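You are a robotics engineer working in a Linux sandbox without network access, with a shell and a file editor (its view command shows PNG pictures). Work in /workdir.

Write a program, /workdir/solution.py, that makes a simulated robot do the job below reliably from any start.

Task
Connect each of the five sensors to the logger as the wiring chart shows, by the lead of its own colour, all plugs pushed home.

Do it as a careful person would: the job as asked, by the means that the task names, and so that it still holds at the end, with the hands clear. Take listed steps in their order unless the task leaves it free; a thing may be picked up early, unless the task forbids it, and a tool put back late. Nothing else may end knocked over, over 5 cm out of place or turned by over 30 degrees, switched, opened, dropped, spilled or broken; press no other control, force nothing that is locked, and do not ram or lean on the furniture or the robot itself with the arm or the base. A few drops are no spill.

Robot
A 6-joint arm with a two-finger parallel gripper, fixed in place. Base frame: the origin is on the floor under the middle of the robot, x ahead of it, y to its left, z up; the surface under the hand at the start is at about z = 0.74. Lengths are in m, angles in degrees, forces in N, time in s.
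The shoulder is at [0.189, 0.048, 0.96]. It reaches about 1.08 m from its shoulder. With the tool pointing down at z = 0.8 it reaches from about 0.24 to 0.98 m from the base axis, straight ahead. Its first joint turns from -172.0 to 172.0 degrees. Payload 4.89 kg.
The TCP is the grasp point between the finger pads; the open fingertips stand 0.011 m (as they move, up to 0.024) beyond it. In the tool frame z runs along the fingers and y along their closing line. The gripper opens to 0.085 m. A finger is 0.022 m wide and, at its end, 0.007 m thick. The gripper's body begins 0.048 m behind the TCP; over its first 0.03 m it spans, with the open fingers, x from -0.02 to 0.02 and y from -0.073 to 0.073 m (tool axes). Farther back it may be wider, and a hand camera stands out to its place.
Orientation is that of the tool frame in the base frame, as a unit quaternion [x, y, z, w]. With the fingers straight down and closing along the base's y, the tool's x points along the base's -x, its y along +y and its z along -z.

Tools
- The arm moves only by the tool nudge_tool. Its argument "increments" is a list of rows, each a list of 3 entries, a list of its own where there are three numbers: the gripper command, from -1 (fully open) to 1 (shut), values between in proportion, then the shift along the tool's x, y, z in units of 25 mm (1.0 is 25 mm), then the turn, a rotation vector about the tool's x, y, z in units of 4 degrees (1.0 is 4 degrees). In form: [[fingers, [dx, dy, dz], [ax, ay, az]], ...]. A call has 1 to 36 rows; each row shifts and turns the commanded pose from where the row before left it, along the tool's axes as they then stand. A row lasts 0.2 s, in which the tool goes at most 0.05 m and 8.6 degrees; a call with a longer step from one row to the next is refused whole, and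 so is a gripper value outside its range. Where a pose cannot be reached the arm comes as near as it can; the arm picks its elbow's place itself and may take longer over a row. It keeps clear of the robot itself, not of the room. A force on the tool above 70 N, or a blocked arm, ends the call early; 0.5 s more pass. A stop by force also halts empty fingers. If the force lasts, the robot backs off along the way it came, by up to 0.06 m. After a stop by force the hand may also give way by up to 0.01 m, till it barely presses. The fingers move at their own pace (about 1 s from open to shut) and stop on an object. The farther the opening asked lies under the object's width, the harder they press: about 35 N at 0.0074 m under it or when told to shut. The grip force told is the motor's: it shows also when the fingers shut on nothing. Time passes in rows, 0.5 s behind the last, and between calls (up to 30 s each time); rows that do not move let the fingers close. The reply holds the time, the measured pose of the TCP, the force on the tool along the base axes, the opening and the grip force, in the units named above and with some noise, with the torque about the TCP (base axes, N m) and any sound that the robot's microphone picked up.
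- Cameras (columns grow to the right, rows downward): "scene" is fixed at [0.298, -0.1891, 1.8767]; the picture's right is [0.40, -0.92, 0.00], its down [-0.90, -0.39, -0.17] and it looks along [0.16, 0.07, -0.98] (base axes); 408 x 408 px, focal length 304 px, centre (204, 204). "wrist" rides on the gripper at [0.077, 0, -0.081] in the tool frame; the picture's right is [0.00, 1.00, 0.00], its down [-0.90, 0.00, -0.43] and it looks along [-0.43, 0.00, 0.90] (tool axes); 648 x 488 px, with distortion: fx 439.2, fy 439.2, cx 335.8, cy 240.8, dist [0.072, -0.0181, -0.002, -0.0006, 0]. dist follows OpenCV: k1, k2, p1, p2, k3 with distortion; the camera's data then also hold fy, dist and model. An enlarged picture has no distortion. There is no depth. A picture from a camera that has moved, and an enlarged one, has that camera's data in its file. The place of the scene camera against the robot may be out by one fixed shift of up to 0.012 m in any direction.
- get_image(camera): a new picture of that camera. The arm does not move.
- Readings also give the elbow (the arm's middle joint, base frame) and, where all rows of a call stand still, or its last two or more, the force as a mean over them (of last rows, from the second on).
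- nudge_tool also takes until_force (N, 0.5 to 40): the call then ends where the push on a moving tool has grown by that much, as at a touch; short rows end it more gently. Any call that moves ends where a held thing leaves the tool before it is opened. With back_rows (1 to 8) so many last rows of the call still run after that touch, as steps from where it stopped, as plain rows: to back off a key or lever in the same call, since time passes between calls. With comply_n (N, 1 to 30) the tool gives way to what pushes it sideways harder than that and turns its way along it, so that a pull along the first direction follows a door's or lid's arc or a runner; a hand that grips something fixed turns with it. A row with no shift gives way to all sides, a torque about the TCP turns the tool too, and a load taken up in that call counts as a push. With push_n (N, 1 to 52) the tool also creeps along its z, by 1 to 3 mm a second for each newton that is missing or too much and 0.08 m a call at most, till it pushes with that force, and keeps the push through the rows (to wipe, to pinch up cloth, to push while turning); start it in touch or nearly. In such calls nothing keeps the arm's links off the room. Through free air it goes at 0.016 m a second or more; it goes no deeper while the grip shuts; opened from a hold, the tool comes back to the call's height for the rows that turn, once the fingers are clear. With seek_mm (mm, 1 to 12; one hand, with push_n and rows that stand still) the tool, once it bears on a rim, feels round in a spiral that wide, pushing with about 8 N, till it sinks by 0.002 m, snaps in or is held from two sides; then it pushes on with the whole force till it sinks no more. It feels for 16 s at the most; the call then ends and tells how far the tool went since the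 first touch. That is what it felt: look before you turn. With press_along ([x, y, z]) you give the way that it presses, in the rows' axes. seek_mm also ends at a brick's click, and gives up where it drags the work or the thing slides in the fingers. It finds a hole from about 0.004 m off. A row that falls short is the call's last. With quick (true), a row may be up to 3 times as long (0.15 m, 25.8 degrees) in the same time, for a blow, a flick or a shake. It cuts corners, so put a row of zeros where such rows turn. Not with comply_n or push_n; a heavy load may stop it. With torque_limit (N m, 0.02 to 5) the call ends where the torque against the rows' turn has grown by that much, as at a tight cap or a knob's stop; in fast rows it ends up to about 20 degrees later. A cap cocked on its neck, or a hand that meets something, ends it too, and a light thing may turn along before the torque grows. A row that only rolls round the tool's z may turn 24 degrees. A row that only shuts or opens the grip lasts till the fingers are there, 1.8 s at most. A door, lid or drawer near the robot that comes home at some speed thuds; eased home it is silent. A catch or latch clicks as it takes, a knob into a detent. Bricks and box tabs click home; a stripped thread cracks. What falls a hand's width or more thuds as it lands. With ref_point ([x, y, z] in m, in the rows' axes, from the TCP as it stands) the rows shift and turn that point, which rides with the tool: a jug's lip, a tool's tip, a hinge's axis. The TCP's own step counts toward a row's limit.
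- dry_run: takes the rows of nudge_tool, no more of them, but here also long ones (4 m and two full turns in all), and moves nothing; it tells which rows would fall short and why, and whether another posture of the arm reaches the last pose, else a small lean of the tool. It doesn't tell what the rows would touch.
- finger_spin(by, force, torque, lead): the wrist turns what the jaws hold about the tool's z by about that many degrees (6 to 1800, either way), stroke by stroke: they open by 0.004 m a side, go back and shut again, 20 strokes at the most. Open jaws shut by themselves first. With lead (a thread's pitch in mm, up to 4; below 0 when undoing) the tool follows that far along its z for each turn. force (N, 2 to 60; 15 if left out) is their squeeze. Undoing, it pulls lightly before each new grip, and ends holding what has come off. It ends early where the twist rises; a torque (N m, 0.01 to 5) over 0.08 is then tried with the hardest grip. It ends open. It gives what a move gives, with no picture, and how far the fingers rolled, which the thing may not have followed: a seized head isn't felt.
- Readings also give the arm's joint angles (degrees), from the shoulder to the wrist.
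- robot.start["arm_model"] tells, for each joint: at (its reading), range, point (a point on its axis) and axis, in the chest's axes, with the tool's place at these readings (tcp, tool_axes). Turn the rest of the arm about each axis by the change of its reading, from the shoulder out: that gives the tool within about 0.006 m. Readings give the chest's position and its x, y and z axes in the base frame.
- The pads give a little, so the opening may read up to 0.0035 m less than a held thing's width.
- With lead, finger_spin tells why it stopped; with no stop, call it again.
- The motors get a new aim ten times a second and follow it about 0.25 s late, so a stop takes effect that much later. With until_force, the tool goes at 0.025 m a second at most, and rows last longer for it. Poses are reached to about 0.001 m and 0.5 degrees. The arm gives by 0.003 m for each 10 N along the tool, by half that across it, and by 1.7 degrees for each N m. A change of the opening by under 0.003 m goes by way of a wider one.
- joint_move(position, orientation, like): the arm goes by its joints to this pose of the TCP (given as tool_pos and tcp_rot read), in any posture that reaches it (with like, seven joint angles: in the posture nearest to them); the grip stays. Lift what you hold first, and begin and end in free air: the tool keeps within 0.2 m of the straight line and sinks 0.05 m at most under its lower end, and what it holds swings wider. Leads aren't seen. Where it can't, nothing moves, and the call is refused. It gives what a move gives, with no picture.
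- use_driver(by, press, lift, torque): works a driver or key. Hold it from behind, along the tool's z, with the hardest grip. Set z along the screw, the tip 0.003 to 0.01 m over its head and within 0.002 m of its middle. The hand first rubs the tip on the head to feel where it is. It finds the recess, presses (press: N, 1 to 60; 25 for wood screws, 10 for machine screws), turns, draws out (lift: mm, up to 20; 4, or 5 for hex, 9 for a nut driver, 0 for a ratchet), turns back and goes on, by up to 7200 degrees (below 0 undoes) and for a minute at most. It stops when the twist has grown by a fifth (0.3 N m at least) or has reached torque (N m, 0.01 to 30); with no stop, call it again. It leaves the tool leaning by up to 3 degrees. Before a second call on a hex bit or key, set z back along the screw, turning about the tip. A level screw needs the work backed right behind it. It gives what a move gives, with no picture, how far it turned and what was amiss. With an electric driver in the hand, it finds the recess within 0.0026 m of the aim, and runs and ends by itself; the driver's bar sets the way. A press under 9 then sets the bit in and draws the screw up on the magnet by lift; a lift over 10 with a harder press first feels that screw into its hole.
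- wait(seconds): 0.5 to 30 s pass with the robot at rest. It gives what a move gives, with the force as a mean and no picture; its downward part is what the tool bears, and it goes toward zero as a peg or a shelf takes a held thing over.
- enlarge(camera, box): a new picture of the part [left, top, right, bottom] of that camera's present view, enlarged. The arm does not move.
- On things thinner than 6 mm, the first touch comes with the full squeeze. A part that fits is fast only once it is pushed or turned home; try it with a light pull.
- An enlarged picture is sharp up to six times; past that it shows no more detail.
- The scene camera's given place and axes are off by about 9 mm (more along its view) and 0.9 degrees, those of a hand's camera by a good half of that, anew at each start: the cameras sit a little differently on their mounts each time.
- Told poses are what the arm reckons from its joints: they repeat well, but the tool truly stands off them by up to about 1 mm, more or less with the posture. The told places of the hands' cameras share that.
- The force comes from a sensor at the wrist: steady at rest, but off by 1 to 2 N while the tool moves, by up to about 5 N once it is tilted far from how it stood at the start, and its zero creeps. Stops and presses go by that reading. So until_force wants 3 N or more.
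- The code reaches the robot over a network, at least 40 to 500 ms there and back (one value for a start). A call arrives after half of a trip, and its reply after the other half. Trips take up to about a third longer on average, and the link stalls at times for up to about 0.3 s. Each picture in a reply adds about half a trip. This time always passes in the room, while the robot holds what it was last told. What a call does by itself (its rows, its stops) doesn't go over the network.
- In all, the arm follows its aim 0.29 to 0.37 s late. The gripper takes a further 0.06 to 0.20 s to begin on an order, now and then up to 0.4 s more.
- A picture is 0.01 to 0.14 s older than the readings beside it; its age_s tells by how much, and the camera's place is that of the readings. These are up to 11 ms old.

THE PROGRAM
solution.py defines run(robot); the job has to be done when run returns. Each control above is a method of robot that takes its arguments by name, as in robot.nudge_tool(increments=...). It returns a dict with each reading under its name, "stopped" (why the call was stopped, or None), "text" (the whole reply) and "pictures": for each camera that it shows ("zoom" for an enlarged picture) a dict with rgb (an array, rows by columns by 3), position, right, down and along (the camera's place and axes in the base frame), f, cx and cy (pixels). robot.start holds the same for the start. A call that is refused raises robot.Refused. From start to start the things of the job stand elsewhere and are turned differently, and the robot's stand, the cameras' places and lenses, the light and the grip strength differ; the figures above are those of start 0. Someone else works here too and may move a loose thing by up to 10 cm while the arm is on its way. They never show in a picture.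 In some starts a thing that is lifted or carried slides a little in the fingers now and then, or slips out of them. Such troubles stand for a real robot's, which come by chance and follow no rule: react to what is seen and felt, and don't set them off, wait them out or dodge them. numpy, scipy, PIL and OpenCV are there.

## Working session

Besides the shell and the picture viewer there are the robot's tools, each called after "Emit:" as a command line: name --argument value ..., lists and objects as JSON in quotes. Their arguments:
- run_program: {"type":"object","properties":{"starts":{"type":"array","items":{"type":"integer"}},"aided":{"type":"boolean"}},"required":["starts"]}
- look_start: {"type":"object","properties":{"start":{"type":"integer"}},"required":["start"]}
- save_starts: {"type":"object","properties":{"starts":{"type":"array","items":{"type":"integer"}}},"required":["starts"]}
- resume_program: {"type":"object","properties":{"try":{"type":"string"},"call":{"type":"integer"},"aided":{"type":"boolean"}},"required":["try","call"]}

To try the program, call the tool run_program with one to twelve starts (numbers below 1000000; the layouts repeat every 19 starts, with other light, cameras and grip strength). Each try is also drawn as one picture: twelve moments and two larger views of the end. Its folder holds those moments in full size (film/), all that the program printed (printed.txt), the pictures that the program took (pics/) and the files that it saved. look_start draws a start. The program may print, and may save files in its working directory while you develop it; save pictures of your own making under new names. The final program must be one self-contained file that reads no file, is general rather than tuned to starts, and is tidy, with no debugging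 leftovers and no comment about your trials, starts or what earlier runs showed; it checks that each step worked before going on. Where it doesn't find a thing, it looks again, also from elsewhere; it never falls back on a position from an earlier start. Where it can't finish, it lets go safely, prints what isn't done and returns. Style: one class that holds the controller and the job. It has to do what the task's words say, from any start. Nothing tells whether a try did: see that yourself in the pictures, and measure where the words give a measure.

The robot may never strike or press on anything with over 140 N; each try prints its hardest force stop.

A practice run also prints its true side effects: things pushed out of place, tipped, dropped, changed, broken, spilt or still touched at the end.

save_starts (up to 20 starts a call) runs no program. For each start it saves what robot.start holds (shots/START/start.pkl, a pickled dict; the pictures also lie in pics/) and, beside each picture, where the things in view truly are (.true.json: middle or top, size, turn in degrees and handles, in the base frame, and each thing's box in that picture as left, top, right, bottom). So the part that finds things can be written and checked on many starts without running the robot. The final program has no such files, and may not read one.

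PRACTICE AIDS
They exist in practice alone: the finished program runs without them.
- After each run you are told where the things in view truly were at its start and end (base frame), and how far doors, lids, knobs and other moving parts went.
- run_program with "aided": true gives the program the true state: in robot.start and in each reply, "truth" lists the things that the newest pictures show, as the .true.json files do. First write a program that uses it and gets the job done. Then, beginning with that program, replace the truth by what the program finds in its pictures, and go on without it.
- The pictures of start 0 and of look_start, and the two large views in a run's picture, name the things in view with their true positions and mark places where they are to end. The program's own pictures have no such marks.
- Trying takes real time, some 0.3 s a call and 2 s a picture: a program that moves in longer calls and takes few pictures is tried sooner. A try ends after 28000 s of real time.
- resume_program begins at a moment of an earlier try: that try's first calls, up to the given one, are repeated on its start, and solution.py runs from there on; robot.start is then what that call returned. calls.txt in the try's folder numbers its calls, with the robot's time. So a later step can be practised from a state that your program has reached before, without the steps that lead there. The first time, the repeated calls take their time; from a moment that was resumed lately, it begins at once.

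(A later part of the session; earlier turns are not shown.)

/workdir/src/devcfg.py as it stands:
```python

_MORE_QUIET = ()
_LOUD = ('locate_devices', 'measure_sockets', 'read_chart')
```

Emit:
run_program --starts '[21,26,30,34,35,37]'

```text
start 21: the program ran to its end; ended at 36 s after 27 calls; force stops 0; side effects: none; picture: runs/008_start21/film.png
truly, at the start (base frame, m): red lead middle [0.665, 0.223, 0.743]; red plug middle [0.815, 0.227, 0.747], turned -101.0 degrees; red plug middle [0.807, 0.185, 0.747], turned -94.0 degrees; blue lead middle [0.815, -0.466, 0.746]; blue plug middle [0.92, -0.365, 0.747], turned -52.0 degrees; blue plug middle [0.947, -0.4, 0.747], turned -52.0 degrees; yellow lead middle [0.582, 0.253, 0.743]; yellow plug middle [0.7, 0.333, 0.747], turned -75.0 degrees; yellow plug middle [0.741, 0.266, 0.748], turned -72.0 degrees; green lead middle [0.714, -0.522, 0.744]; green plug middle [0.856, -0.537, 0.747], turned -105.0 degrees; green plug middle [0.854, -0.582, 0.747], turned -106.0 degrees; orange lead middle [0.69, -0.453, 0.744]; orange plug middle [0.839, -0.43, 0.747], turned -89.0 degrees; orange plug middle [0.834, -0.474, 0.747], turned -94.0 degrees
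truly, at the end (base frame, m): red lead middle [0.665, 0.223, 0.743]; red plug middle [0.815, 0.227, 0.747], turned -101.0 degrees; red plug middle [0.807, 0.185, 0.747], turned -94.0 degrees; blue lead middle [0.815, -0.466, 0.746]; blue plug middle [0.92, -0.365, 0.747], turned -52.0 degrees; blue plug middle [0.947, -0.4, 0.747], turned -52.0 degrees; yellow lead middle [0.582, 0.253, 0.743]; yellow plug middle [0.7, 0.333, 0.747], turned -75.0 degrees; yellow plug middle [0.741, 0.266, 0.748], turned -72.0 degrees; green lead middle [0.714, -0.522, 0.744]; green plug middle [0.856, -0.537, 0.747], turned -105.0 degrees; green plug middle [0.854, -0.582, 0.747], turned -106.0 degrees; orange lead middle [0.69, -0.453, 0.744]; orange plug middle [0.839, -0.43, 0.747], turned -89.0 degrees; orange plug middle [0.834, -0.474, 0.747], turned -94.0 degrees; wiring chart middle [0.921, -0.074, 0.873], turned -95.0 degrees
{'red': 2, 'blue': 1, 'yellow': 4, 'green': 5, 'orange': 3} [ 0.825 -0.062 -6.087] 0.747 [-0.8 -0.3 -3.6  1.9 -1.8  0.8]

start 26: the program ran to its end; ended at 43 s after 31 calls; force stops 0; side effects: none; picture: runs/008_start26/film.png
truly, at the start (base frame, m): red lead middle [0.579, 0.108, 0.767]; red plug middle [0.703, 0.175, 0.747], turned -76.0 degrees; red plug middle [0.713, 0.132, 0.747], turned -76.0 degrees; blue lead middle [0.445, -0.506, 0.743]; blue plug middle [0.591, -0.533, 0.747], turned -109.0 degrees; blue plug middle [0.577, -0.573, 0.747], turned -109.0 degrees; yellow lead middle [0.436, 0.194, 0.743]; yellow plug middle [0.567, 0.265, 0.747], turned -70.0 degrees; yellow plug middle [0.582, 0.223, 0.747], turned -70.0 degrees; green lead middle [0.556, -0.586, 0.743]; green plug middle [0.697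, -0.54, 0.747], turned -81.0 degrees; green plug middle [0.704, -0.584, 0.747], turned -81.0 degrees; orange lead middle [0.696, -0.406, 0.77]; orange plug middle [0.673, -0.322, 0.747], turned -85.0 degrees; orange plug middle [0.673, -0.364, 0.747], turned -84.0 degrees
truly, at the end (base frame, m): red lead middle [0.579, 0.108, 0.767]; red plug middle [0.703, 0.175, 0.747], turned -76.0 degrees; red plug middle [0.713, 0.132, 0.747], turned -76.0 degrees; blue lead middle [0.445, -0.506, 0.743]; blue plug middle [0.591, -0.533, 0.747], turned -109.0 degrees; blue plug middle [0.577, -0.573, 0.747], turned -109.0 degrees; yellow lead middle [0.436, 0.194, 0.743]; yellow plug middle [0.567, 0.265, 0.747], turned -70.0 degrees; yellow plug middle [0.582, 0.223, 0.747], turned -70.0 degrees; green lead middle [0.556, -0.586, 0.743]; green plug middle [0.697, -0.54, 0.747], turned -81.0 degrees; green plug middle [0.704, -0.584, 0.747], turned -81.0 degrees; orange lead middle [0.696, -0.406, 0.77]; orange plug middle [0.673, -0.322, 0.747], turned -85.0 degrees; orange plug middle [0.673, -0.364, 0.747], turned -84.0 degrees
{'red': 2, 'blue': 1, 'yellow': 4, 'green': 5, 'orange': 3} [ 0.771 -0.24  -2.015] 0.7463 [ 2.9 -4.8 -9.4  1.9 -0.   6.4]

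start 30: the program ran to its end; ended at 39 s after 31 calls; force stops 0; side effects: none; picture: runs/008_start30/film.png
truly, at the start (base frame, m): red lead middle [0.619, 0.223, 0.743]; red plug middle [0.767, 0.228, 0.747], turned -96.0 degrees; red plug middle [0.762, 0.184, 0.747], turned -96.0 degrees; blue lead middle [0.617, -0.397, 0.744]; blue plug middle [0.757, -0.449, 0.747], turned -125.0 degrees; blue plug middle [0.731, -0.484, 0.747], turned -125.0 degrees; yellow lead middle [0.565, 0.371, 0.743]; yellow plug middle [0.709, 0.334, 0.747], turned -113.0 degrees; yellow plug middle [0.692, 0.294, 0.747], turned -113.0 degrees; green lead middle [0.551, -0.495, 0.743]; green plug middle [0.688, -0.549, 0.747], turned -120.0 degrees; green plug middle [0.666, -0.587, 0.747], turned -120.0 degrees; orange lead middle [0.471, -0.393, 0.743]; orange plug middle [0.619, -0.392, 0.747], turned -98.0 degrees; orange plug middle [0.613, -0.436, 0.747], turned -98.0 degrees
truly, at the end (base frame, m): red lead middle [0.619, 0.223, 0.743]; red plug middle [0.767, 0.228, 0.747], turned -96.0 degrees; red plug middle [0.762, 0.184, 0.747], turned -96.0 degrees; blue lead middle [0.617, -0.397, 0.744]; blue plug middle [0.757, -0.449, 0.747], turned -125.0 degrees; blue plug middle [0.731, -0.484, 0.747], turned -125.0 degrees; yellow lead middle [0.565, 0.371, 0.743]; yellow plug middle [0.709, 0.334, 0.747], turned -113.0 degrees; yellow plug middle [0.692, 0.294, 0.747], turned -113.0 degrees; green lead middle [0.551, -0.495, 0.743]; green plug middle [0.688, -0.549, 0.747], turned -120.0 degrees; green plug middle [0.666, -0.587, 0.747], turned -120.0 degrees; orange lead middle [0.471, -0.393, 0.743]; orange plug middle [0.619, -0.392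, 0.747], turned -98.0 degrees; orange plug middle [0.613, -0.436, 0.747], turned -98.0 degrees
{'red': 2, 'blue': 1, 'yellow': 4, 'green': 5, 'orange': 3} [ 0.743 -0.103  8.009] 0.7467 [-5.4 -1.6  3.9  5.   7.3  1.2]

start 34: the program ran to its end; ended at 43 s after 31 calls; force stops 0; side effects: none; picture: runs/008_start34/film.png
truly, at the start (base frame, m): red lead middle [0.567, 0.167, 0.743]; red plug middle [0.702, 0.195, 0.747], turned -68.0 degrees; red plug middle [0.718, 0.154, 0.747], turned -68.0 degrees; blue lead middle [0.613, -0.429, 0.743]; blue plug middle [0.762, -0.459, 0.747], turned -124.0 degrees; blue plug middle [0.737, -0.496, 0.747], turned -124.0 degrees; yellow lead middle [0.443, 0.292, 0.743]; yellow plug middle [0.584, 0.339, 0.747], turned -80.0 degrees; yellow plug middle [0.591, 0.295, 0.747], turned -80.0 degrees; green lead middle [0.596, -0.578, 0.743]; green plug middle [0.74, -0.543, 0.747], turned -85.0 degrees; green plug middle [0.744, -0.587, 0.747], turned -85.0 degrees; orange lead middle [0.462, -0.358, 0.743]; orange plug middle [0.612, -0.354, 0.747], turned -103.0 degrees; orange plug middle [0.602, -0.397, 0.747], turned -103.0 degrees; wiring chart middle [0.718, -0.097, 0.873], turned -85.0 degrees
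truly, at the end (base frame, m): red lead middle [0.567, 0.167, 0.743]; red plug middle [0.702, 0.195, 0.747], turned -68.0 degrees; red plug middle [0.718, 0.154, 0.747], turned -68.0 degrees; blue lead middle [0.613, -0.429, 0.743]; blue plug middle [0.762, -0.459, 0.747], turned -124.0 degrees; blue plug middle [0.737, -0.496, 0.747], turned -124.0 degrees; yellow lead middle [0.443, 0.292, 0.743]; yellow plug middle [0.584, 0.339, 0.747], turned -80.0 degrees; yellow plug middle [0.591, 0.295, 0.747], turned -80.0 degrees; green lead middle [0.596, -0.578, 0.743]; green plug middle [0.74, -0.543, 0.747], turned -85.0 degrees; green plug middle [0.744, -0.587, 0.747], turned -85.0 degrees; orange lead middle [0.462, -0.358, 0.743]; orange plug middle [0.612, -0.354, 0.747], turned -103.0 degrees; orange plug middle [0.602, -0.397, 0.747], turned -103.0 degrees; wiring chart middle [0.718, -0.097, 0.873], turned -85.0 degrees
{'red': 2, 'blue': 1, 'yellow': 4, 'green': 5, 'orange': 3} [ 0.619 -0.104  4.845] 0.7462 [-2.2 -3.   0.3  5.1 -2.3 -3.3]

start 35: the program crashed; ended at 56 s after 41 calls; force stops 0; side effects: none; picture: runs/008_start35/film.png
truly, at the start (base frame, m): red lead middle [0.667, 0.308, 0.744]; red plug middle [0.802, 0.251, 0.747], turned -122.0 degrees; red plug middle [0.784, 0.217, 0.747], turned -124.0 degrees; blue lead middle [0.491, -0.396, 0.743]; blue plug middle [0.636, -0.364, 0.747], turned -86.0 degrees; blue plug middle [0.639, -0.407, 0.747], turned -86.0 degrees; yellow lead middle [0.689, 0.314, 0.744]; yellow plug middle [0.819, 0.386, 0.747], turned -70.0 degrees; yellow plug middle [0.834, 0.345, 0.747], turned -70.0 degrees; green lead middle [0.586, -0.651, 0.743]; green plug middle [0.71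, -0.57, 0.747], turned -65.0 degrees; green plug middle [0.728, -0.61, 0.747], turned -65.0 degrees; orange lead middle [0.568, -0.364, 0.743]; orange plug middle [0.712, -0.352, 0.747], turned -84.0 degrees; orange plug middle [0.716, -0.396, 0.747], turned -84.0 degrees
truly, at the end (base frame, m): red lead middle [0.667, 0.308, 0.744]; red plug middle [0.802, 0.251, 0.747], turned -122.0 degrees; red plug middle [0.784, 0.217, 0.747], turned -124.0 degrees; blue lead middle [0.491, -0.396, 0.743]; blue plug middle [0.636, -0.364, 0.747], turned -86.0 degrees; blue plug middle [0.639, -0.407, 0.747], turned -86.0 degrees; yellow lead middle [0.689, 0.314, 0.744]; yellow plug middle [0.819, 0.386, 0.747], turned -70.0 degrees; yellow plug middle [0.834, 0.345, 0.747], turned -70.0 degrees; orange lead middle [0.568, -0.364, 0.743]; wiring chart middle [0.917, -0.166, 0.873], turned -75.0 degrees
Traceback (most recent call last):
  File "solution.py", line 708, in run
    try: dev_main(rec)
         ~~~~~~~~^^^^^
  File "solution.py", line 716, in dev_main
    job.locate_devices(); job.measure_sockets()
                          ~~~~~~~~~~~~~~~~~~~^^
  File "solution.py", line 693, in wrapped
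    try: out = fn(self, *a, **k)
               ~~^^^^^^^^^^^^^^^
  File "solution.py", line 551, in measure_sockets
    raise Trouble("the sockets could not be measured")
<run_path>.Trouble: the sockets could not be measured

start 37: the program ran to its end; ended at 46 s after 31 calls; force stops 0; side effects: none; picture: runs/008_start37/film.png
truly, at the start (base frame, m): red lead middle [0.555, 0.064, 0.743]; red plug middle [0.687, 0.072, 0.747], turned -70.0 degrees; red plug middle [0.701, 0.03, 0.747], turned -71.0 degrees; blue lead middle [0.593, -0.606, 0.743]; blue plug middle [0.734, -0.561, 0.747], turned -81.0 degrees; blue plug middle [0.741, -0.605, 0.747], turned -81.0 degrees; yellow lead middle [0.521, 0.158, 0.743]; yellow plug middle [0.669, 0.165, 0.747], turned -96.0 degrees; yellow plug middle [0.665, 0.121, 0.747], turned -96.0 degrees; green lead middle [0.482, -0.683, 0.743]; green plug middle [0.63, -0.685, 0.747], turned -99.0 degrees; green plug middle [0.623, -0.729, 0.747], turned -99.0 degrees; orange lead middle [0.593, -0.302, 0.756]; orange plug middle [0.64, -0.412, 0.747], turned -128.0 degrees; orange plug middle [0.613, -0.446, 0.747], turned -128.0 degrees
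truly, at the end (base frame, m): red lead middle [0.555, 0.064, 0.743]; red plug middle [0.687, 0.072, 0.747], turned -70.0 degrees; red plug middle [0.701, 0.03, 0.747], turned -71.0 degrees; blue lead middle [0.593, -0.606, 0.743]; blue plug middle [0.734, -0.561, 0.747], turned -81.0 degrees; blue plug middle [0.741, -0.605, 0.747], turned -81.0 degrees; yellow lead middle [0.521, 0.158, 0.743]; yellow plug middle [0.669, 0.165, 0.747], turned -96.0 degrees; yellow plug middle [0.665, 0.121, 0.747], turned -96.0 degrees; green lead middle [0.482, -0.683, 0.743]; green plug middle [0.63, -0.685, 0.747], turned -99.0 degrees; green plug middle [0.623, -0.729, 0.747], turned -99.0 degrees; orange lead middle [0.593, -0.302, 0.756]; orange plug middle [0.64, -0.412, 0.747], turned -128.0 degrees; orange plug middle [0.613, -0.446, 0.747], turned -128.0 degrees
{'red': 2, 'blue': 1, 'yellow': 4, 'green': 5, 'orange': 3} [ 0.732 -0.314 -0.293] 0.7451 [-2.3 -3.4 -0.8 -0.4 -3.7 -0.2]
```

```bash
cd /workdir && ls && cat build.sh && wc -l src/*.py && cat src/p1_head.py
```

```text
__pycache__
build.sh
pics
runs
shots
solution.py
src
start0
tmp
#!/bin/bash
# build.sh main_xxx  -> dev build ; build.sh final -> clean file
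cd /workdir
if [ "$1" = final ]; then cat src/p*.py src/z_run.py > solution.py; else cat src/p*.py src/devcfg.py src/dev.py src/$1.py > solution.py; fi
python3 -m py_compile solution.py && wc -l solution.py
   70 src/dev.py
    3 src/devcfg.py
    8 src/main_setup.py
  183 src/p1_head.py
  222 src/p2_ctrl.py
  233 src/p3_setup.py
  719 total
"""Connect five sensors to a logger, each by the lead of its own colour, as the wiring chart shows.

Everything is found with the wrist camera. Lengths are in metres, angles in degrees, forces in
newtons. A hand pose is the place of the TCP and (heading, pitch, roll): at zero the fingers point
down, close along y, and the camera looks from behind the hand toward +x.
"""
import functools
import itertools
from types import SimpleNamespace

import cv2
import numpy as np
from scipy import ndimage, optimize, sparse
from scipy.sparse.csgraph import dijkstra
from scipy.spatial import ConvexHull
from scipy.spatial.transform import Rotation

UP = np.array([0.0, 0.0, 1.0])

COLOURS = ("red", "orange", "yellow", "green", "blue")
HUE_BANDS = ((-25, 8), (8, 30), (30, 62), (95, 165), (200, 235))

# The devices, measured from the middle of their row of sockets: (back, left, up) from and to.
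SOCKET_HEIGHT = 0.042
SENSOR_PITCH, PORT_PITCH = 0.042, 0.039
SENSOR_SOLIDS = (((0.0, -0.102, -0.042), (0.036, 0.102, 0.016)),
                 ((0.034, -0.122, -0.042), (0.044, 0.122, 0.022)),
                 ((0.04, -0.095, -0.042), (0.09, 0.095, 0.011)),
                 ((0.004, -0.122, -0.042), (0.09, 0.122, -0.035)))
LOGGER_SOLIDS = (((0.0, -0.11, -0.042), (0.083, 0.11, 0.037)),
                 ((0.012, -0.128, -0.042), (0.07, 0.128, -0.036)))

# The chart: a leaning sheet. Places on it are (left, up) from the middle of its foot.
CHART_WIDTH, CHART_LENGTH, CHART_DEPTH, CHART_LEAN = 0.42, 0.3, 0.195, 28.0
CHART_ROWS = (0.226, 0.193, 0.160, 0.127, 0.094)
CHART_LABEL, CHART_BOX = (0.073, 0.190), (-0.160, -0.112)

DIGITS = (".+###..  .####+.  .#####.  ...###.  ######+",
          "#####..  ######+  ###+##+  ..+###.  ##++...",
          "#++##..  +#..+##  .+..+##  ..####.  ##+....",
          "..###..  ....##+  ...+##.  .##.##.  ######.",
          "..+##..  ...###.  ..####.  .#+.##.  ###+###",
          "..+##..  .+##+..  ....+##  ##++##+  ....+##",
          "..+##..  .##+...  ##...##  #######  ++..+##",
          "++###++  #######  #######  ....##.  ######+",
          "#######  #######  .#####.  ....##.  .####+.")

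OPEN = 0.085
UPPER_ARM, FOREARM, WRIST_SIDE, WRIST_LINK, HAND_LENGTH = 0.425, 0.392, 0.133, 0.1, 0.242


class Trouble(Exception):
    """A step did not work as planned."""


def unit(vector):
    return vector / (np.linalg.norm(vector, axis=-1, keepdims=True) + 1e-12)


def wrap(angle):
    return (angle + 180.0) % 360.0 - 180.0


def heading_of(vector):
    return float(np.degrees(np.arctan2(vector[1], vector[0])))


def turn(heading, pitch=0.0, roll=0.0):
    """Axes (forward, left, up) as columns; a positive pitch raises the forward axis."""
    return Rotation.from_euler("ZYX", [heading, -pitch, roll], degrees=True).as_matrix()


def tool_axes(angles):
    return turn(*angles) * [-1.0, 1.0, -1.0]


def corners(low, high):
    return np.array(list(itertools.product(*zip(low, high))), float)


def disc(radius):
    size = 2 * int(round(radius)) + 1
    return cv2.getStructuringElement(cv2.MORPH_ELLIPSE, (size, size))


def solid(points):
    """A convex body: its corners and the planes that bound it."""
    return SimpleNamespace(points=points, planes=np.unique(ConvexHull(points).equations.round(6), axis=0))


def distance_to(solids, points):
    """Distance of each point from the nearest body; it errs on the short side."""
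    gaps = [(points @ body.planes[:, :3].T + body.planes[:, 3]).max(-1) for body in solids]
    return np.min(gaps, axis=0) if gaps else np.ones(points.shape[:-1])


def project(view, points):
    """Pixel (column, row) of points in the base frame; far outside for what is not in sight."""
    local = (np.asarray(points) - view.eye) @ view.axes
    depth = np.maximum(local[..., 2], 1e-4)
    x, y = local[..., 0] / depth, local[..., 1] / depth
    k1, k2, p1, p2 = view.dist[:4]
    r2 = x * x + y * y
    bend = np.minimum(r2, 1.2)
    gain = 1 + k1 * bend + k2 * bend * bend
    near = r2 < 1.2
    u = view.lens[0, 0] * (x * gain + near * (2 * p1 * x * y + p2 * (r2 + 2 * x * x)))
    v = view.lens[1, 1] * (y * gain + near * (p1 * (r2 + 2 * y * y) + 2 * p2 * x * y))
    return np.clip(np.stack([u + view.lens[0, 2], v + view.lens[1, 2]], -1), -2e4, 2e4)


def sample(image, pixels, smooth=True):
    """The image at an array of pixels, zero outside it."""
    grid = pixels.astype(np.float32).reshape(-1, pixels.shape[-2], 2)
    values = cv2.remap(image, grid, None, cv2.INTER_LINEAR if smooth else cv2.INTER_NEAREST)
    return values.reshape(pixels.shape[:-1] + image.shape[2:])


def plane_grid(centre, row_axis, column_axis, half_height, half_width, step):
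    rows = np.arange(-round(half_height / step), round(half_height / step) + 1) * step
    columns = np.arange(-round(half_width / step), round(half_width / step) + 1) * step
    return centre + rows[:, None, None] * row_axis + columns[None, :, None] * column_axis


def colour_labels(rgb, least=0.42):
    """Index into COLOURS for each pixel of a white-balanced image, -1 where it has none of them."""
    hue, saturation, value = cv2.split(cv2.cvtColor(rgb, cv2.COLOR_RGB2HSV))
    hue = (hue + 40) % 360 - 40
    labels = np.full(hue.shape, -1, np.int8)
    strong = (saturation > least) & (saturation * value > 0.07)
    for index, (low, high) in enumerate(HUE_BANDS):
        labels[strong & (hue >= low) & (hue < high)] = index
    return labels


def read_digits(patches):
    """The numbers 1 to 5 shown, once each, by five upright patches of light print on dark."""
    ink = np.array([[{"#": 1.0, "+": 0.5, ".": 0.0}[c] for c in row.replace(" ", "")] for row in DIGITS])
    shapes = [unit((shape - shape.mean()).ravel()) for shape in np.hsplit(ink, 5)]
    match = np.zeros((5, 5))
    for index, patch in enumerate(patches):
        level = (np.percentile(patch, 25) + np.percentile(patch, 96)) / 2
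        count, parts, stats, middles = cv2.connectedComponentsWithStats((patch > level).astype(np.uint8))
        if count < 2:
            continue
        off_centre = np.linalg.norm(middles[1:] / patch.shape[::-1] - 0.5, axis=1)
        best = 1 + np.argmax(stats[1:, 4] * np.exp(-(off_centre / 0.25) ** 2))
        x, y, width, height, _ = stats[best]
        glyph = (parts[y:y + height, x:x + width] == best).astype(np.float32)
        glyph = cv2.resize(glyph, (7, 9), interpolation=cv2.INTER_AREA)
        match[index] = [unit((glyph - glyph.mean()).ravel()) @ shape for shape in shapes]
    rows, numbers = optimize.linear_sum_assignment(-match)
    if np.sum((match.argmax(1) == numbers) & (match[rows, numbers] > 0.6)) < 4:
        return None
    return [int(number) + 1 for number in numbers]


def fingertip(opening):
    """How far the fingertips stand beyond the TCP."""
    return np.sqrt(0.057 ** 2 - (opening / 2 - 0.006) ** 2) - 0.033


def finger_blocks(opening):
    """The corners of the blocks that make up the two fingers, in the tool frame."""
    gap, tip = opening / 2, fingertip(opening)
    blocks = [corners((-0.011, gap, tip - 0.038), (0.011, gap + 0.007, tip)),
              corners((-0.008, gap, tip - 0.04), (0.008, gap + 0.014, tip - 0.007)),
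              np.vstack([corners((-0.014, gap, tip - 0.05), (0.014, gap + 0.034, tip - 0.035)),
                         corners((-0.019, 0.01, -0.09), (0.019, 0.069, -0.06))])]
    return blocks + [block * [1, -1, 1] for block in blocks]


@functools.lru_cache(maxsize=None)
def hand_points(opening):
    """Points on the outside of the gripper, in the tool frame."""
    edges = [np.linspace(a, b, 4) for block in finger_blocks(opening)
             for a, b in itertools.combinations(block[ConvexHull(block).vertices], 2)
             if np.count_nonzero(a - b) == 1 or a[0] * b[0] > 0 > (a[2] + 0.055) * (b[2] + 0.055)]
    around = np.radians(np.arange(0, 360, 45))
    rings = [np.column_stack([0.04 * np.cos(around), 0.04 * np.sin(around), np.full(8, z)])
             for z in (-0.1, -0.14, -0.18)]
    points = np.vstack(edges + rings + [corners((-0.055, -0.015, -0.125), (-0.03, 0.015, -0.085))])
    return np.unique(points.round(4), axis=0)
```

```bash
cd /workdir && cat src/p2_ctrl.py
```

```text
class Wiring:
    """The controller and the job."""

    def __init__(self, robot):
        self.robot = robot
        self.reading = robot.start
        self.opening = OPEN
        self.angles = np.zeros(3)
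        self.take_measured_pose()
        first_joint = np.array(robot.start["arm_model"]["point"][0])
        self.shoulder = np.array(robot.start["chest position"]) + first_joint
        self.wide = robot.start["pictures"]["wrist"]
        self.told_eye = (self.wide["position"] - self.aim) @ self.aim_axes
        self.told_axes = self.aim_axes.T @ np.column_stack([self.wide[k] for k in ("right", "down", "along")])
        self.mount = np.zeros(6)
        self.white = None
        self.table = 0.74
        self.devices = []
        self.sockets = {}
        self.chart = None
        self.clutter = []

    # ---------------------------------------------------------------- moving

    def measured_pose(self):
        return np.array(self.reading["tool_pos"]), Rotation.from_quat(self.reading["tcp_rot"]).as_matrix()

    def take_measured_pose(self):
        """Take the pose that the arm reports as the one it was told to hold."""
        self.aim, self.aim_axes = self.measured_pose()
        heading, pitch, roll = Rotation.from_matrix(self.aim_axes * [-1, 1, -1]).as_euler("ZYX", degrees=True)
        self.angles = np.array([self.angles[0] + wrap(heading - self.angles[0]), -pitch, roll])

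    def force(self):
        return np.array(self.reading.get("mean force", self.reading["force"]))

    def row(self, shift=(0, 0, 0), spin=(0, 0, 0)):
        fingers = float(np.clip(1 - 2 * self.opening / OPEN, -1, 1))
        return [fingers, [float(s) / 0.025 for s in shift], [float(a) / 4 for a in spin]]

    def follow(self, poses, speed=0.24, rest=1, pressing=False, **options):
        """Move in straight lines through (place, angles) poses; tell whether the last was reached."""
        rows, marks = [], []
        place, axes, angles = self.aim, self.aim_axes, self.angles
        for goal, goal_angles in poses:
            count = max(1, int(np.ceil(np.linalg.norm(goal - place) / (0.2 * speed))),
                        int(np.ceil(np.linalg.norm(goal_angles - angles) / 7.0)))
            for step, step_angles in zip(np.linspace(place, goal, count + 1)[1:],
                                         np.linspace(angles, goal_angles, count + 1)[1:]):
                step_axes = tool_axes(step_angles)
                spin = Rotation.from_matrix(axes.T @ step_axes).as_rotvec(degrees=True)
                rows.append(self.row((step - place) @ axes, spin))
                place, axes, angles = step, step_axes, step_angles
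                marks.append((place, axes, angles))
        rows += [self.row()] * rest
        marks += marks[-1:] * rest
        for first in range(0, len(rows), 36):
            self.reading = self.robot.nudge_tool(increments=rows[first:first + 36], **options)
            self.aim, self.aim_axes, self.angles = marks[first:first + 36][-1]
            place, axes = self.measured_pose()
            twist = Rotation.from_matrix(axes.T @ self.aim_axes).magnitude()
            if self.reading["stopped"] or np.linalg.norm(place - self.aim) > 0.012 or twist > 0.06:
                self.take_measured_pose()
                return False
        if not pressing and np.linalg.norm(self.force()) < 3:
            self.aim = self.aim + 0.4 * (place - self.aim)
            self.aim_axes = self.aim_axes @ Rotation.from_rotvec(
                0.4 * Rotation.from_matrix(self.aim_axes.T @ axes).as_rotvec()).as_matrix()
        return True

    def shift(self, by, **options):
        return self.follow([(self.aim + by, self.angles)], **options)

    def set_opening(self, opening):
        self.opening = opening
        self.reading = self.robot.nudge_tool(increments=[self.row()])

    def bearing(self, place):
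        """The angle of the first joint with the hand pointing down over this place."""
        offset = (place - self.shoulder)[:2]
        return heading_of(offset) - np.degrees(np.arcsin(min(1.0, WRIST_SIDE / np.linalg.norm(offset))))

    def within_wrist_range(self, place, heading):
        """The same heading, or the nearest that the last joint allows."""
        bearing = self.bearing(place)
        return bearing + float(np.clip(wrap(heading - bearing), -168, 168))

    def arm_spheres(self, place, axes):
        """Centres of the wrist and forearm, or None where the pose is out of reach."""
        wrist = place - HAND_LENGTH * axes[:, 2]
        if np.linalg.norm((wrist - self.shoulder)[:2]) < 0.25:
            return None
        side = turn(self.bearing(wrist))[:, 1]
        inner = wrist - WRIST_LINK * unit(np.cross(axes[:, 2], side))
        elbow_side = inner - WRIST_SIDE * side
        span = np.linalg.norm(elbow_side - self.shoulder)
        if not 0.2 < span < UPPER_ARM + FOREARM - 0.012:
            return None
        return np.array([wrist, inner, elbow_side, elbow_side + 0.12 * (self.shoulder - elbow_side) / span])

    def obstacles(self):
        return [body for thing in self.devices + [self.chart] * bool(self.chart)
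                for body in thing.solids] + self.clutter

    def clearance(self, place, angles, opening):
        """The least gap between hand or arm and the things that stand on the table; -1 out of reach."""
        axes = tool_axes(angles)
        arm = self.arm_spheres(place, axes)
        if arm is None or abs(angles[0] - self.bearing(place)) > 171:
            return -1.0
        housing = self.told_eye + corners((-0.014, -0.017, -0.04), (0.021, 0.017, 0.0))
        hand = place + np.vstack([hand_points(round(opening, 3)), housing]) @ axes.T
        bodies = self.obstacles()
        return min(distance_to(bodies, hand).min(), distance_to(bodies, arm).min() - 0.065)

    def way_is_free(self, poses, margin=0.015):
        """Whether the straight lines through the poses keep clear; the two ends may be tighter."""
        opening = max(self.opening, self.reading["opening"])
        steps = [np.r_[self.aim, self.angles]]
        for place, angles in poses:
            goal = np.r_[place, angles]
            count = int(max(np.linalg.norm((goal - steps[-1])[:3]) / 0.025, np.abs(goal - steps[-1])[3:].max() / 10))
            steps += list(np.linspace(steps[-1], goal, count + 2)[1:])
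        ends = min(self.clearance(step[:3], step[3:], opening) for step in (steps[0], steps[-1]))
        least = min(margin, max(ends - 0.002, -0.5))
        return all(self.clearance(step[:3], step[3:], opening) >= least for step in steps[1:-1])

    def travel(self, place, angles):
        """Go to a pose through free air, above the leads and clear of what stands on the table."""
        goal = (np.asarray(place, float), np.asarray(angles, float))

        def over(pose, height, inward):
            offset = (pose[0] - self.shoulder) * [1, 1, 0]
            spot = pose[0] - inward * unit(offset) * (np.linalg.norm(offset) > 0.6)
            return np.r_[spot[:2], max(spot[2], self.table + height)], pose[1]

        def middle(height):
            offsets = (np.array([self.aim, goal[0]]) - self.shoulder) * [1, 1, 0]
            spot = self.shoulder + 0.45 * unit(unit(offsets).sum(0))
            return np.r_[spot[:2], self.table + height], (self.angles + goal[1]) / 2

        here = (self.aim, self.angles)
        ways = [[over(here, 0.1, 0), over(here, height, inward)] + [middle(height)] * detour
                + [over(goal, height, inward), over(goal, 0.1, 0), goal]
                for detour in (0, 1) for inward in (0, 0.08, 0.2) for height in (0.1, 0.15, 0.22, 0.32)]
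        for way in ways:
            way = [pose for pose, before in zip(way, [here] + way)
                   if np.abs(np.r_[pose] - np.r_[before]).max() > 1e-6] or [goal]
            if self.way_is_free(way):
                if self.follow(way, rest=2):
                    return
                self.shift(0.02 * UP)
                raise Trouble("the arm stopped short of its goal")
        raise Trouble("there is no free way for the arm")

    # ---------------------------------------------------------------- looking

    def look(self, box=None):
        """A new picture of the wrist camera, or of a part of its view, enlarged."""
        if box is None:
            picture = self.robot.get_image(camera="wrist")["pictures"]["wrist"]
        else:
            picture = self.robot.enlarge(camera="wrist", box=[int(b) for b in box])["pictures"]["zoom"]
        rgb = picture["rgb"].astype(np.float32) / 255
        if self.white is None:
            grey = rgb[(rgb.min(2) > 0.7 * rgb.max(2)) & (rgb.max(2) > 0.3)]
            self.white = np.median(grey / grey.mean(1, keepdims=True), 0) if len(grey) else np.ones(3, np.float32)
        view = self.camera(picture)
        view.rgb = rgb / self.white
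        view.tool, view.tool_axes = self.measured_pose()
        view.clear = np.full(rgb.shape[:2], 1, np.uint8)
        for block in finger_blocks(self.reading["opening"]):
            outline = project(view, view.tool + block @ view.tool_axes.T).astype(np.int32)
            cv2.fillConvexPoly(view.clear, cv2.convexHull(outline), 0)
        view.clear = cv2.erode(view.clear, disc(4 if self.mount.any() else 20))
        return view

    def camera(self, picture):
        view = SimpleNamespace(
            told_eye=np.array(picture["position"]),
            told_axes=Rotation.from_matrix(np.column_stack([picture[k] for k in ("right", "down", "along")])).as_matrix(),
            lens=np.array([[picture["f"], 0, picture["cx"] - 0.5],
                           [0, picture.get("fy", picture["f"]), picture["cy"] - 0.5], [0, 0, 1]]),
            dist=np.array(picture.get("dist", np.zeros(5)), float))
        return self.mounted(view, self.mount)

    @staticmethod
    def mounted(view, mount):
        """Correct the told place and axes of the camera for the way it really sits."""
        view.eye = view.told_eye + view.told_axes @ mount[:3]
        view.axes = view.told_axes @ Rotation.from_rotvec(mount[3:]).as_matrix()
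        return view

    def viewpoint(self, target, distance, angles, drop=0.0):
        """The TCP's place that shows the target from this far, `drop` degrees below the picture's middle."""
        sight = self.told_axes @ [0, np.sin(np.radians(drop)), np.cos(np.radians(drop))]
        return target - tool_axes(angles) @ (self.told_eye + distance * sight)

    def look_at(self, target, distance, angles, drop=0.0):
        """Look at the target with open fingers, from the nearest pose to the one asked that is free."""
        for farther, lean in itertools.product((0, 0.04, -0.04, 0.09), (0, -8, 8, -16, 16, 28)):
            leaning = np.add(angles, [0, lean, 0])
            place = self.viewpoint(target, distance + farther, leaning, drop)
            leaning[0] = self.within_wrist_range(place, leaning[0])
            if place[2] > self.table + 0.11 and self.clearance(place, leaning, OPEN) > 0.03:
                if self.clearance(self.aim, self.angles, OPEN) > 0.01 and self.aim[2] > self.table + 0.07:
                    self.opening = OPEN
                self.travel(place, leaning)
                if self.reading["opening"] < OPEN - 0.005:
                    self.set_opening(OPEN)
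                return self.look()
        raise Trouble("there is no free place to look from")

    def views_from(self, wishes):
        """The views that can be had, one for each (target, distance, angles, drop)."""
        for wish in wishes:
            try:
                yield self.look_at(*wish)
            except Trouble:
                continue
```

```bash
cd /workdir && cat src/p3_setup.py
```

```text
    # ---------------------------------------------------------------- the sensors, the logger and the chart

    def find_sensors(self, view):
        """The places of five coloured blocks that stand in a row, in the order of COLOURS."""
        step = 0.002
        grid = plane_grid(np.r_[view.eye[:2], self.table + 0.05], [1, 0, 0], [0, 1, 0], 0.7, 0.7, step)
        labels = colour_labels(sample(view.rgb, project(view, grid)))
        blocks = []
        for index in range(len(COLOURS)):
            thick = cv2.morphologyEx((labels == index).astype(np.uint8), cv2.MORPH_OPEN, disc(0.008 / step))
            _, _, stats, middles = cv2.connectedComponentsWithStats(thick)
            blocks.append([grid[round(y), round(x)] for (x, y), stat in zip(middles[1:], stats[1:])
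                           if 0.0005 < stat[4] * step ** 2 < 0.0026 and max(stat[2:4]) * step < 0.075])
        best, least = None, 0.008
        for places in map(np.array, itertools.product(*blocks)):
            along = np.linalg.svd(places - places.mean(0))[2][0]
            ranks = np.argsort(np.argsort(places @ along)) - 2
            error = np.linalg.norm(places - places.mean(0) - SENSOR_PITCH * ranks[:, None] * along, axis=1).mean()
            if error < least:
                best, least = places, error
        return best

    def device(self, holes, shapes):
        """A device, given its row of sockets; they face the robot."""
        middle = holes.mean(0)
        along = np.linalg.svd(holes - middle)[2][0]
        back = unit(np.cross(along, UP))
        heading = heading_of(back * np.sign(back @ (middle - self.shoulder)))
        axes = turn(heading)
        return SimpleNamespace(holes=holes, middle=middle, heading=heading, axes=axes, shapes=shapes,
                               solids=[solid(middle + corners(*shape) @ axes.T) for shape in shapes])

    @staticmethod
    def hole_map(view, middle, axes, half_height, half_width, step):
        """A piece of a device's face, and how much each place on it looks like a socket's dark hole."""
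        grid = plane_grid(middle, -axes[:, 2], -axes[:, 1], half_height, half_width, step)
        pixels = project(view, grid)
        light = np.log(sample(view.rgb, pixels).max(-1) + 0.05)
        inner = cv2.GaussianBlur(light, (0, 0), 0.0012 / step)
        rim = np.min([ndimage.shift(inner, 0.0062 / step * np.array([np.cos(a), np.sin(a)]), order=0, mode="nearest")
                      for a in np.radians(np.arange(0, 360, 45))], axis=0)
        seen = cv2.erode(sample(view.clear, pixels, False), disc(0.005 / step))
        return grid, light, np.maximum(rim - inner, 0) * seen

    def find_hole(self, view, guess, axes, reach):
        """The point of the face where a hole shows within `reach` of the guess, or None."""
        step = 0.0002
        grid, light, score = self.hole_map(view, guess, axes, reach + 0.008, reach + 0.008, step)
        score[np.linalg.norm(grid - guess, axis=-1) > reach] = 0
        if score.max() < 0.3:
            return None
        point = grid[np.unravel_index(score.argmax(), score.shape)]
        for _ in range(3):
            off = np.linalg.norm(grid - point, axis=-1)
            dark, bright = np.median(light[off < 0.002]), np.median(light[(off > 0.0045) & (off < 0.006)])
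            weight = np.clip((bright - light) / max(bright - dark, 0.1) * 2 - 0.5, 0, 1) * (off < 0.0048)
            point = np.tensordot(weight, grid, 2) / (weight.sum() + 1e-9)
        return point if 0.0024 < np.sqrt(weight.sum() / np.pi) * step < 0.0043 else None

    def find_row(self, view, device, reach):
        """Where the view shows the device's five holes, up to `reach` along the row from where expected."""
        step = 0.001
        grid, _, score = self.hole_map(view, device.middle, device.axes, 0.025, reach + 0.1, step)
        score = cv2.dilate(np.minimum(score, 0.6), disc(0.002 / step))
        teeth = (device.holes - device.middle) @ device.axes[:, 1] / step
        total = sum(ndimage.shift(score, (0, tooth), order=0) for tooth in teeth)
        total[np.abs((grid - device.middle) @ device.axes[:, 1]) > reach] = 0
        total = cv2.GaussianBlur(total, (0, 0), 1.5)
        if total.max() < 1.0:
            return [None] * 5
        offset = grid[np.unravel_index(total.argmax(), total.shape)] - device.middle
        return [self.find_hole(view, hole + offset, device.axes, 0.004) for hole in device.holes]

    def locate_devices(self):
        """Find the sensors and, in line with them, the logger, to within a centimetre."""
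        self.follow([(np.r_[self.aim[:2], max(self.aim[2], self.table + 0.36)], self.angles)], rest=0)
        spots = [np.array([x, y, self.table]) for x in (0.6, 0.7, 0.45) for y in (-0.08, -0.35, 0.2)]
        for view in self.views_from((spot, 0.52, (0, 0, 0), -3) for spot in spots):
            blocks = self.find_sensors(view)
            if blocks is None:
                continue
            rough = self.device(blocks, SENSOR_SOLIDS)
            ranks = np.argsort(np.argsort(blocks @ rough.axes[:, 1])) - 2
            middle = np.r_[(rough.middle - 0.014 * rough.axes[:, 0])[:2], self.table + SOCKET_HEIGHT]
            left = rough.axes[:, 1]
            sensors = self.device(middle + SENSOR_PITCH * ranks[:, None] * left, SENSOR_SOLIDS)
            for side in (-1, 1):
                centre = middle + 0.25 * side * left
                logger = self.device(centre - PORT_PITCH * np.arange(-2, 3)[:, None] * left, LOGGER_SOLIDS)
                for front in self.views_from([((middle + centre) / 2, 0.38, (sensors.heading, 12, 0), 2)]):
                    ports = self.find_row(front, logger, 0.06)
                    offsets = [port - hole for port, hole in zip(ports, logger.holes) if port is not None]
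                    if len(offsets) >= 4:
                        moved = np.mean(offsets, 0) @ left * left
                        self.devices = [sensors, self.device(logger.holes + moved, LOGGER_SOLIDS)]
                        return
        raise Trouble("the sensors and the logger were not found")

    def adjust(self, views, sightings):
        """Fit the ten holes and the camera's seat on the hand to all sightings (view, hole, pixel)."""
        which_view, which_hole, pixels = map(np.array, zip(*sightings))
        guess = np.vstack([device.holes for device in self.devices])

        def errors(values):
            holes = values[6:].reshape(-1, 3)
            shown = np.array([project(self.mounted(view, values[:6]), holes) for view in views])
            return np.r_[(shown[which_view, which_hole] - pixels).ravel() / 0.4,
                         values[:3] / 0.005, values[3:6] / 0.01, (holes - guess).ravel() / 0.03]

        fit = optimize.least_squares(errors, np.r_[self.mount, guess.ravel()], loss="soft_l1", x_scale=0.001)
        self.mount = fit.x[:6]
        misses = np.linalg.norm(errors(fit.x)[:2 * len(pixels)].reshape(-1, 2), axis=1) * 0.4
        counts = np.bincount(which_hole[misses < 2], minlength=10).reshape(2, 5)
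        devices = []
        for device, holes, seen in zip(self.devices, fit.x[6:].reshape(2, 5, 3), counts):
            if np.sum(seen >= 3) < 3:
                return False
            ranks = np.argsort(np.argsort(device.holes @ device.axes[:, 1]))
            line = np.polyfit(ranks[seen >= 3], holes[seen >= 3], 1)
            devices.append(self.device(ranks[:, None] * line[0] + line[1], device.shapes))
        self.devices = devices
        self.table = np.mean([device.middle[2] for device in devices]) - SOCKET_HEIGHT
        return np.median(misses) < 1.0

    def measure_sockets(self):
        """Look at the sockets from many sides: that tells both their places and the camera's own."""
        sensors, logger = self.devices
        views, sightings = [], []
        for extra in (0, 12, -12):
            stances = ((sensors, 0.22, -32, 20, 0), (sensors, 0.24, 25, 8, -10), (sensors, 0.3, 0, 22, 8),
                       (logger, 0.24, -30, 8, 10), (logger, 0.2, 0, 24, -6), (logger, 0.22, 38, 18, 0))
            for view in self.views_from((device.middle, distance, (device.heading + yaw + extra, pitch, roll), 2)
                                        for device, distance, yaw, pitch, roll in stances):
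                points = self.find_row(view, sensors, 0.016) + self.find_row(view, logger, 0.016)
                sightings += [(len(views), index, project(view, point))
                              for index, point in enumerate(points) if point is not None]
                views.append(view)
            if len(views) >= 5 and len(sightings) >= 25 and self.adjust(views, sightings):
                numbers = self.port_numbers(views)
                if numbers:
                    for names, device in zip((COLOURS, numbers), self.devices):
                        self.sockets.update({name: SimpleNamespace(place=hole, heading=device.heading, axes=device.axes)
                                             for name, hole in zip(names, device.holes)})
                    return
        raise Trouble("the sockets could not be measured")

    def port_numbers(self, views):
        """The numbers printed over the logger's ports."""
        logger = self.devices[1]
        spots = logger.holes + 0.023 * UP
        for view in sorted(views, key=lambda view: -unit(logger.middle - view.eye) @ logger.axes[:, 0]):
            grids = [plane_grid(spot, -UP, -logger.axes[:, 1], 0.012, 0.012, 0.0004) for spot in spots]
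            numbers = read_digits([sample(view.rgb, project(view, grid)).mean(-1) for grid in grids])
            if numbers:
                return numbers
        return None

    def on_chart(self, pose, places):
        """Base-frame points of (left, up) places on a chart that stands at (x, y, heading)."""
        x, y, heading = (np.asarray(value)[..., None] for value in pose)
        left, up = np.moveaxis(np.asarray(places, float), -1, 0)
        back, rise = up * np.sin(np.radians(CHART_LEAN)), up * np.cos(np.radians(CHART_LEAN))
        cos, sin = np.cos(np.radians(heading)), np.sin(np.radians(heading))
        return np.stack(np.broadcast_arrays(x + back * cos - left * sin, y + back * sin + left * cos,
                                            self.table + rise), -1)

    def find_chart(self, view):
        """The pose (x, y, heading) at which the chart's print lies best on the picture, or None."""
        bright = np.percentile(view.rgb.min(2), 85)
        coloured = (colour_labels(view.rgb) >= 0) & (view.rgb.max(2) > 0.45 * bright)
        dark = (view.rgb.max(2) < 0.45 * bright) & (view.clear > 0)
        paper = (view.rgb.min(2) > 0.6 * bright) & ~coloured
        rows = np.array(CHART_ROWS)
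        (label_in, label_out), (box_out, box_in) = CHART_LABEL, CHART_BOX
        marks = [(coloured, itertools.product((label_in + 0.003, label_out - 0.003), np.r_[rows - 0.01, rows + 0.01])),
                 (coloured, itertools.product((-0.09, -0.02, 0.05), rows)),
                 (dark, itertools.product((box_out + 0.004, box_in - 0.004), np.r_[rows - 0.01, rows + 0.01])),
                 (paper, itertools.product((label_out + 0.005, label_in - 0.005, box_in + 0.005, box_out - 0.005),
                                           np.r_[rows - 0.009, rows + 0.009])),
                 (paper, itertools.product(np.linspace(-0.16, 0.19, 12), (rows[-1] - 0.02, rows[-1] - 0.05)))]
        marks = [(mask.astype(np.float32), np.array(list(places))) for mask, places in marks]
        start = np.mean([device.middle for device in self.devices], 0) + 0.2 * self.devices[0].axes[:, 0]
        best, span = np.r_[start[:2], self.devices[0].heading], np.array([0.2, 0.3, 28.0])
        for count, blur in ((41, 4.0), (15, 2.0), (11, 1.0), (9, 0.7)):
            poses = np.stack(np.meshgrid(*np.linspace(best - span, best + span, count).T)).reshape(3, -1, count)
            score = np.mean([sample(cv2.GaussianBlur(mask, (0, 0), blur),
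                                    project(view, self.on_chart(pose, places))).mean(-1)
                             for pose in poses.transpose(2, 0, 1) for mask, places in marks], axis=()) \
                .reshape(count, len(marks), -1).mean(1).T
            best = poses.reshape(3, -1)[:, score.argmax()]
            span = span * 4 / (count - 1)
        return best if score.max() > 0.55 else None

    def read_chart(self):
        """Find the chart and read from it the port of each colour."""
        heading = self.devices[0].heading
        target = np.mean([device.middle for device in self.devices], 0) + 0.26 * self.devices[0].axes[:, 0] + 0.1 * UP
        for yaw, pitch, distance in ((0, 22, 0.5), (0, 26, 0.42), (-15, 22, 0.46), (15, 18, 0.55), (0, 10, 0.55)):
            for view in self.views_from([(target, distance, (heading + yaw, pitch, 0), -6)]):
                pose = self.find_chart(view)
                if pose is None:
                    continue
                target = self.on_chart(pose, [(0.0, CHART_ROWS[2])])[0]
                self.stand_chart(pose)
                wiring = self.read_rows(view, pose)
                if wiring:
                    return wiring
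        raise Trouble("the wiring chart could not be read")

    def stand_chart(self, pose):
        half = CHART_WIDTH / 2
        sheet = self.on_chart(pose, list(itertools.product((-half, half), (0, CHART_LENGTH))))
        back = turn(pose[2])[:, 0]
        foot = np.vstack([sheet[::2], sheet[::2] + CHART_DEPTH * back])
        self.chart = SimpleNamespace(pose=pose, solids=[solid(np.vstack([sheet, sheet + 0.012 * back])),
                                                        solid(np.vstack([foot, foot + 0.005 * UP]))])

    def read_rows(self, view, pose):
        """For each colour the number in the box at which its line ends, or None if any is unclear."""
        def pixels(left, up, half_width, half_height):
            places = plane_grid(np.array([left, up]), [0, -1], [-1, 0], half_height, half_width, 0.0005)
            return project(view, self.on_chart(pose, places.reshape(-1, 2)).reshape(places.shape[:2] + (3,)))

        boxes = [pixels(np.mean(CHART_BOX), row, 0.018, 0.0135) for row in CHART_ROWS]
        if min(sample(view.clear, box, False).mean() for box in boxes) < 0.98:
            return None
        numbers = read_digits([sample(view.rgb, box).mean(-1) for box in boxes])
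        ends = [colour_labels(sample(view.rgb, pixels(CHART_BOX[1] + 0.01, row, 0.006, 0.006))) for row in CHART_ROWS]
        votes = np.array([np.bincount(end[end >= 0], minlength=5) for end in ends])
        if not numbers or votes.max(1).min() < 40 or len(set(votes.argmax(1))) < 5:
            return None
        return {COLOURS[colour]: number for colour, number in zip(votes.argmax(1), numbers)}
```

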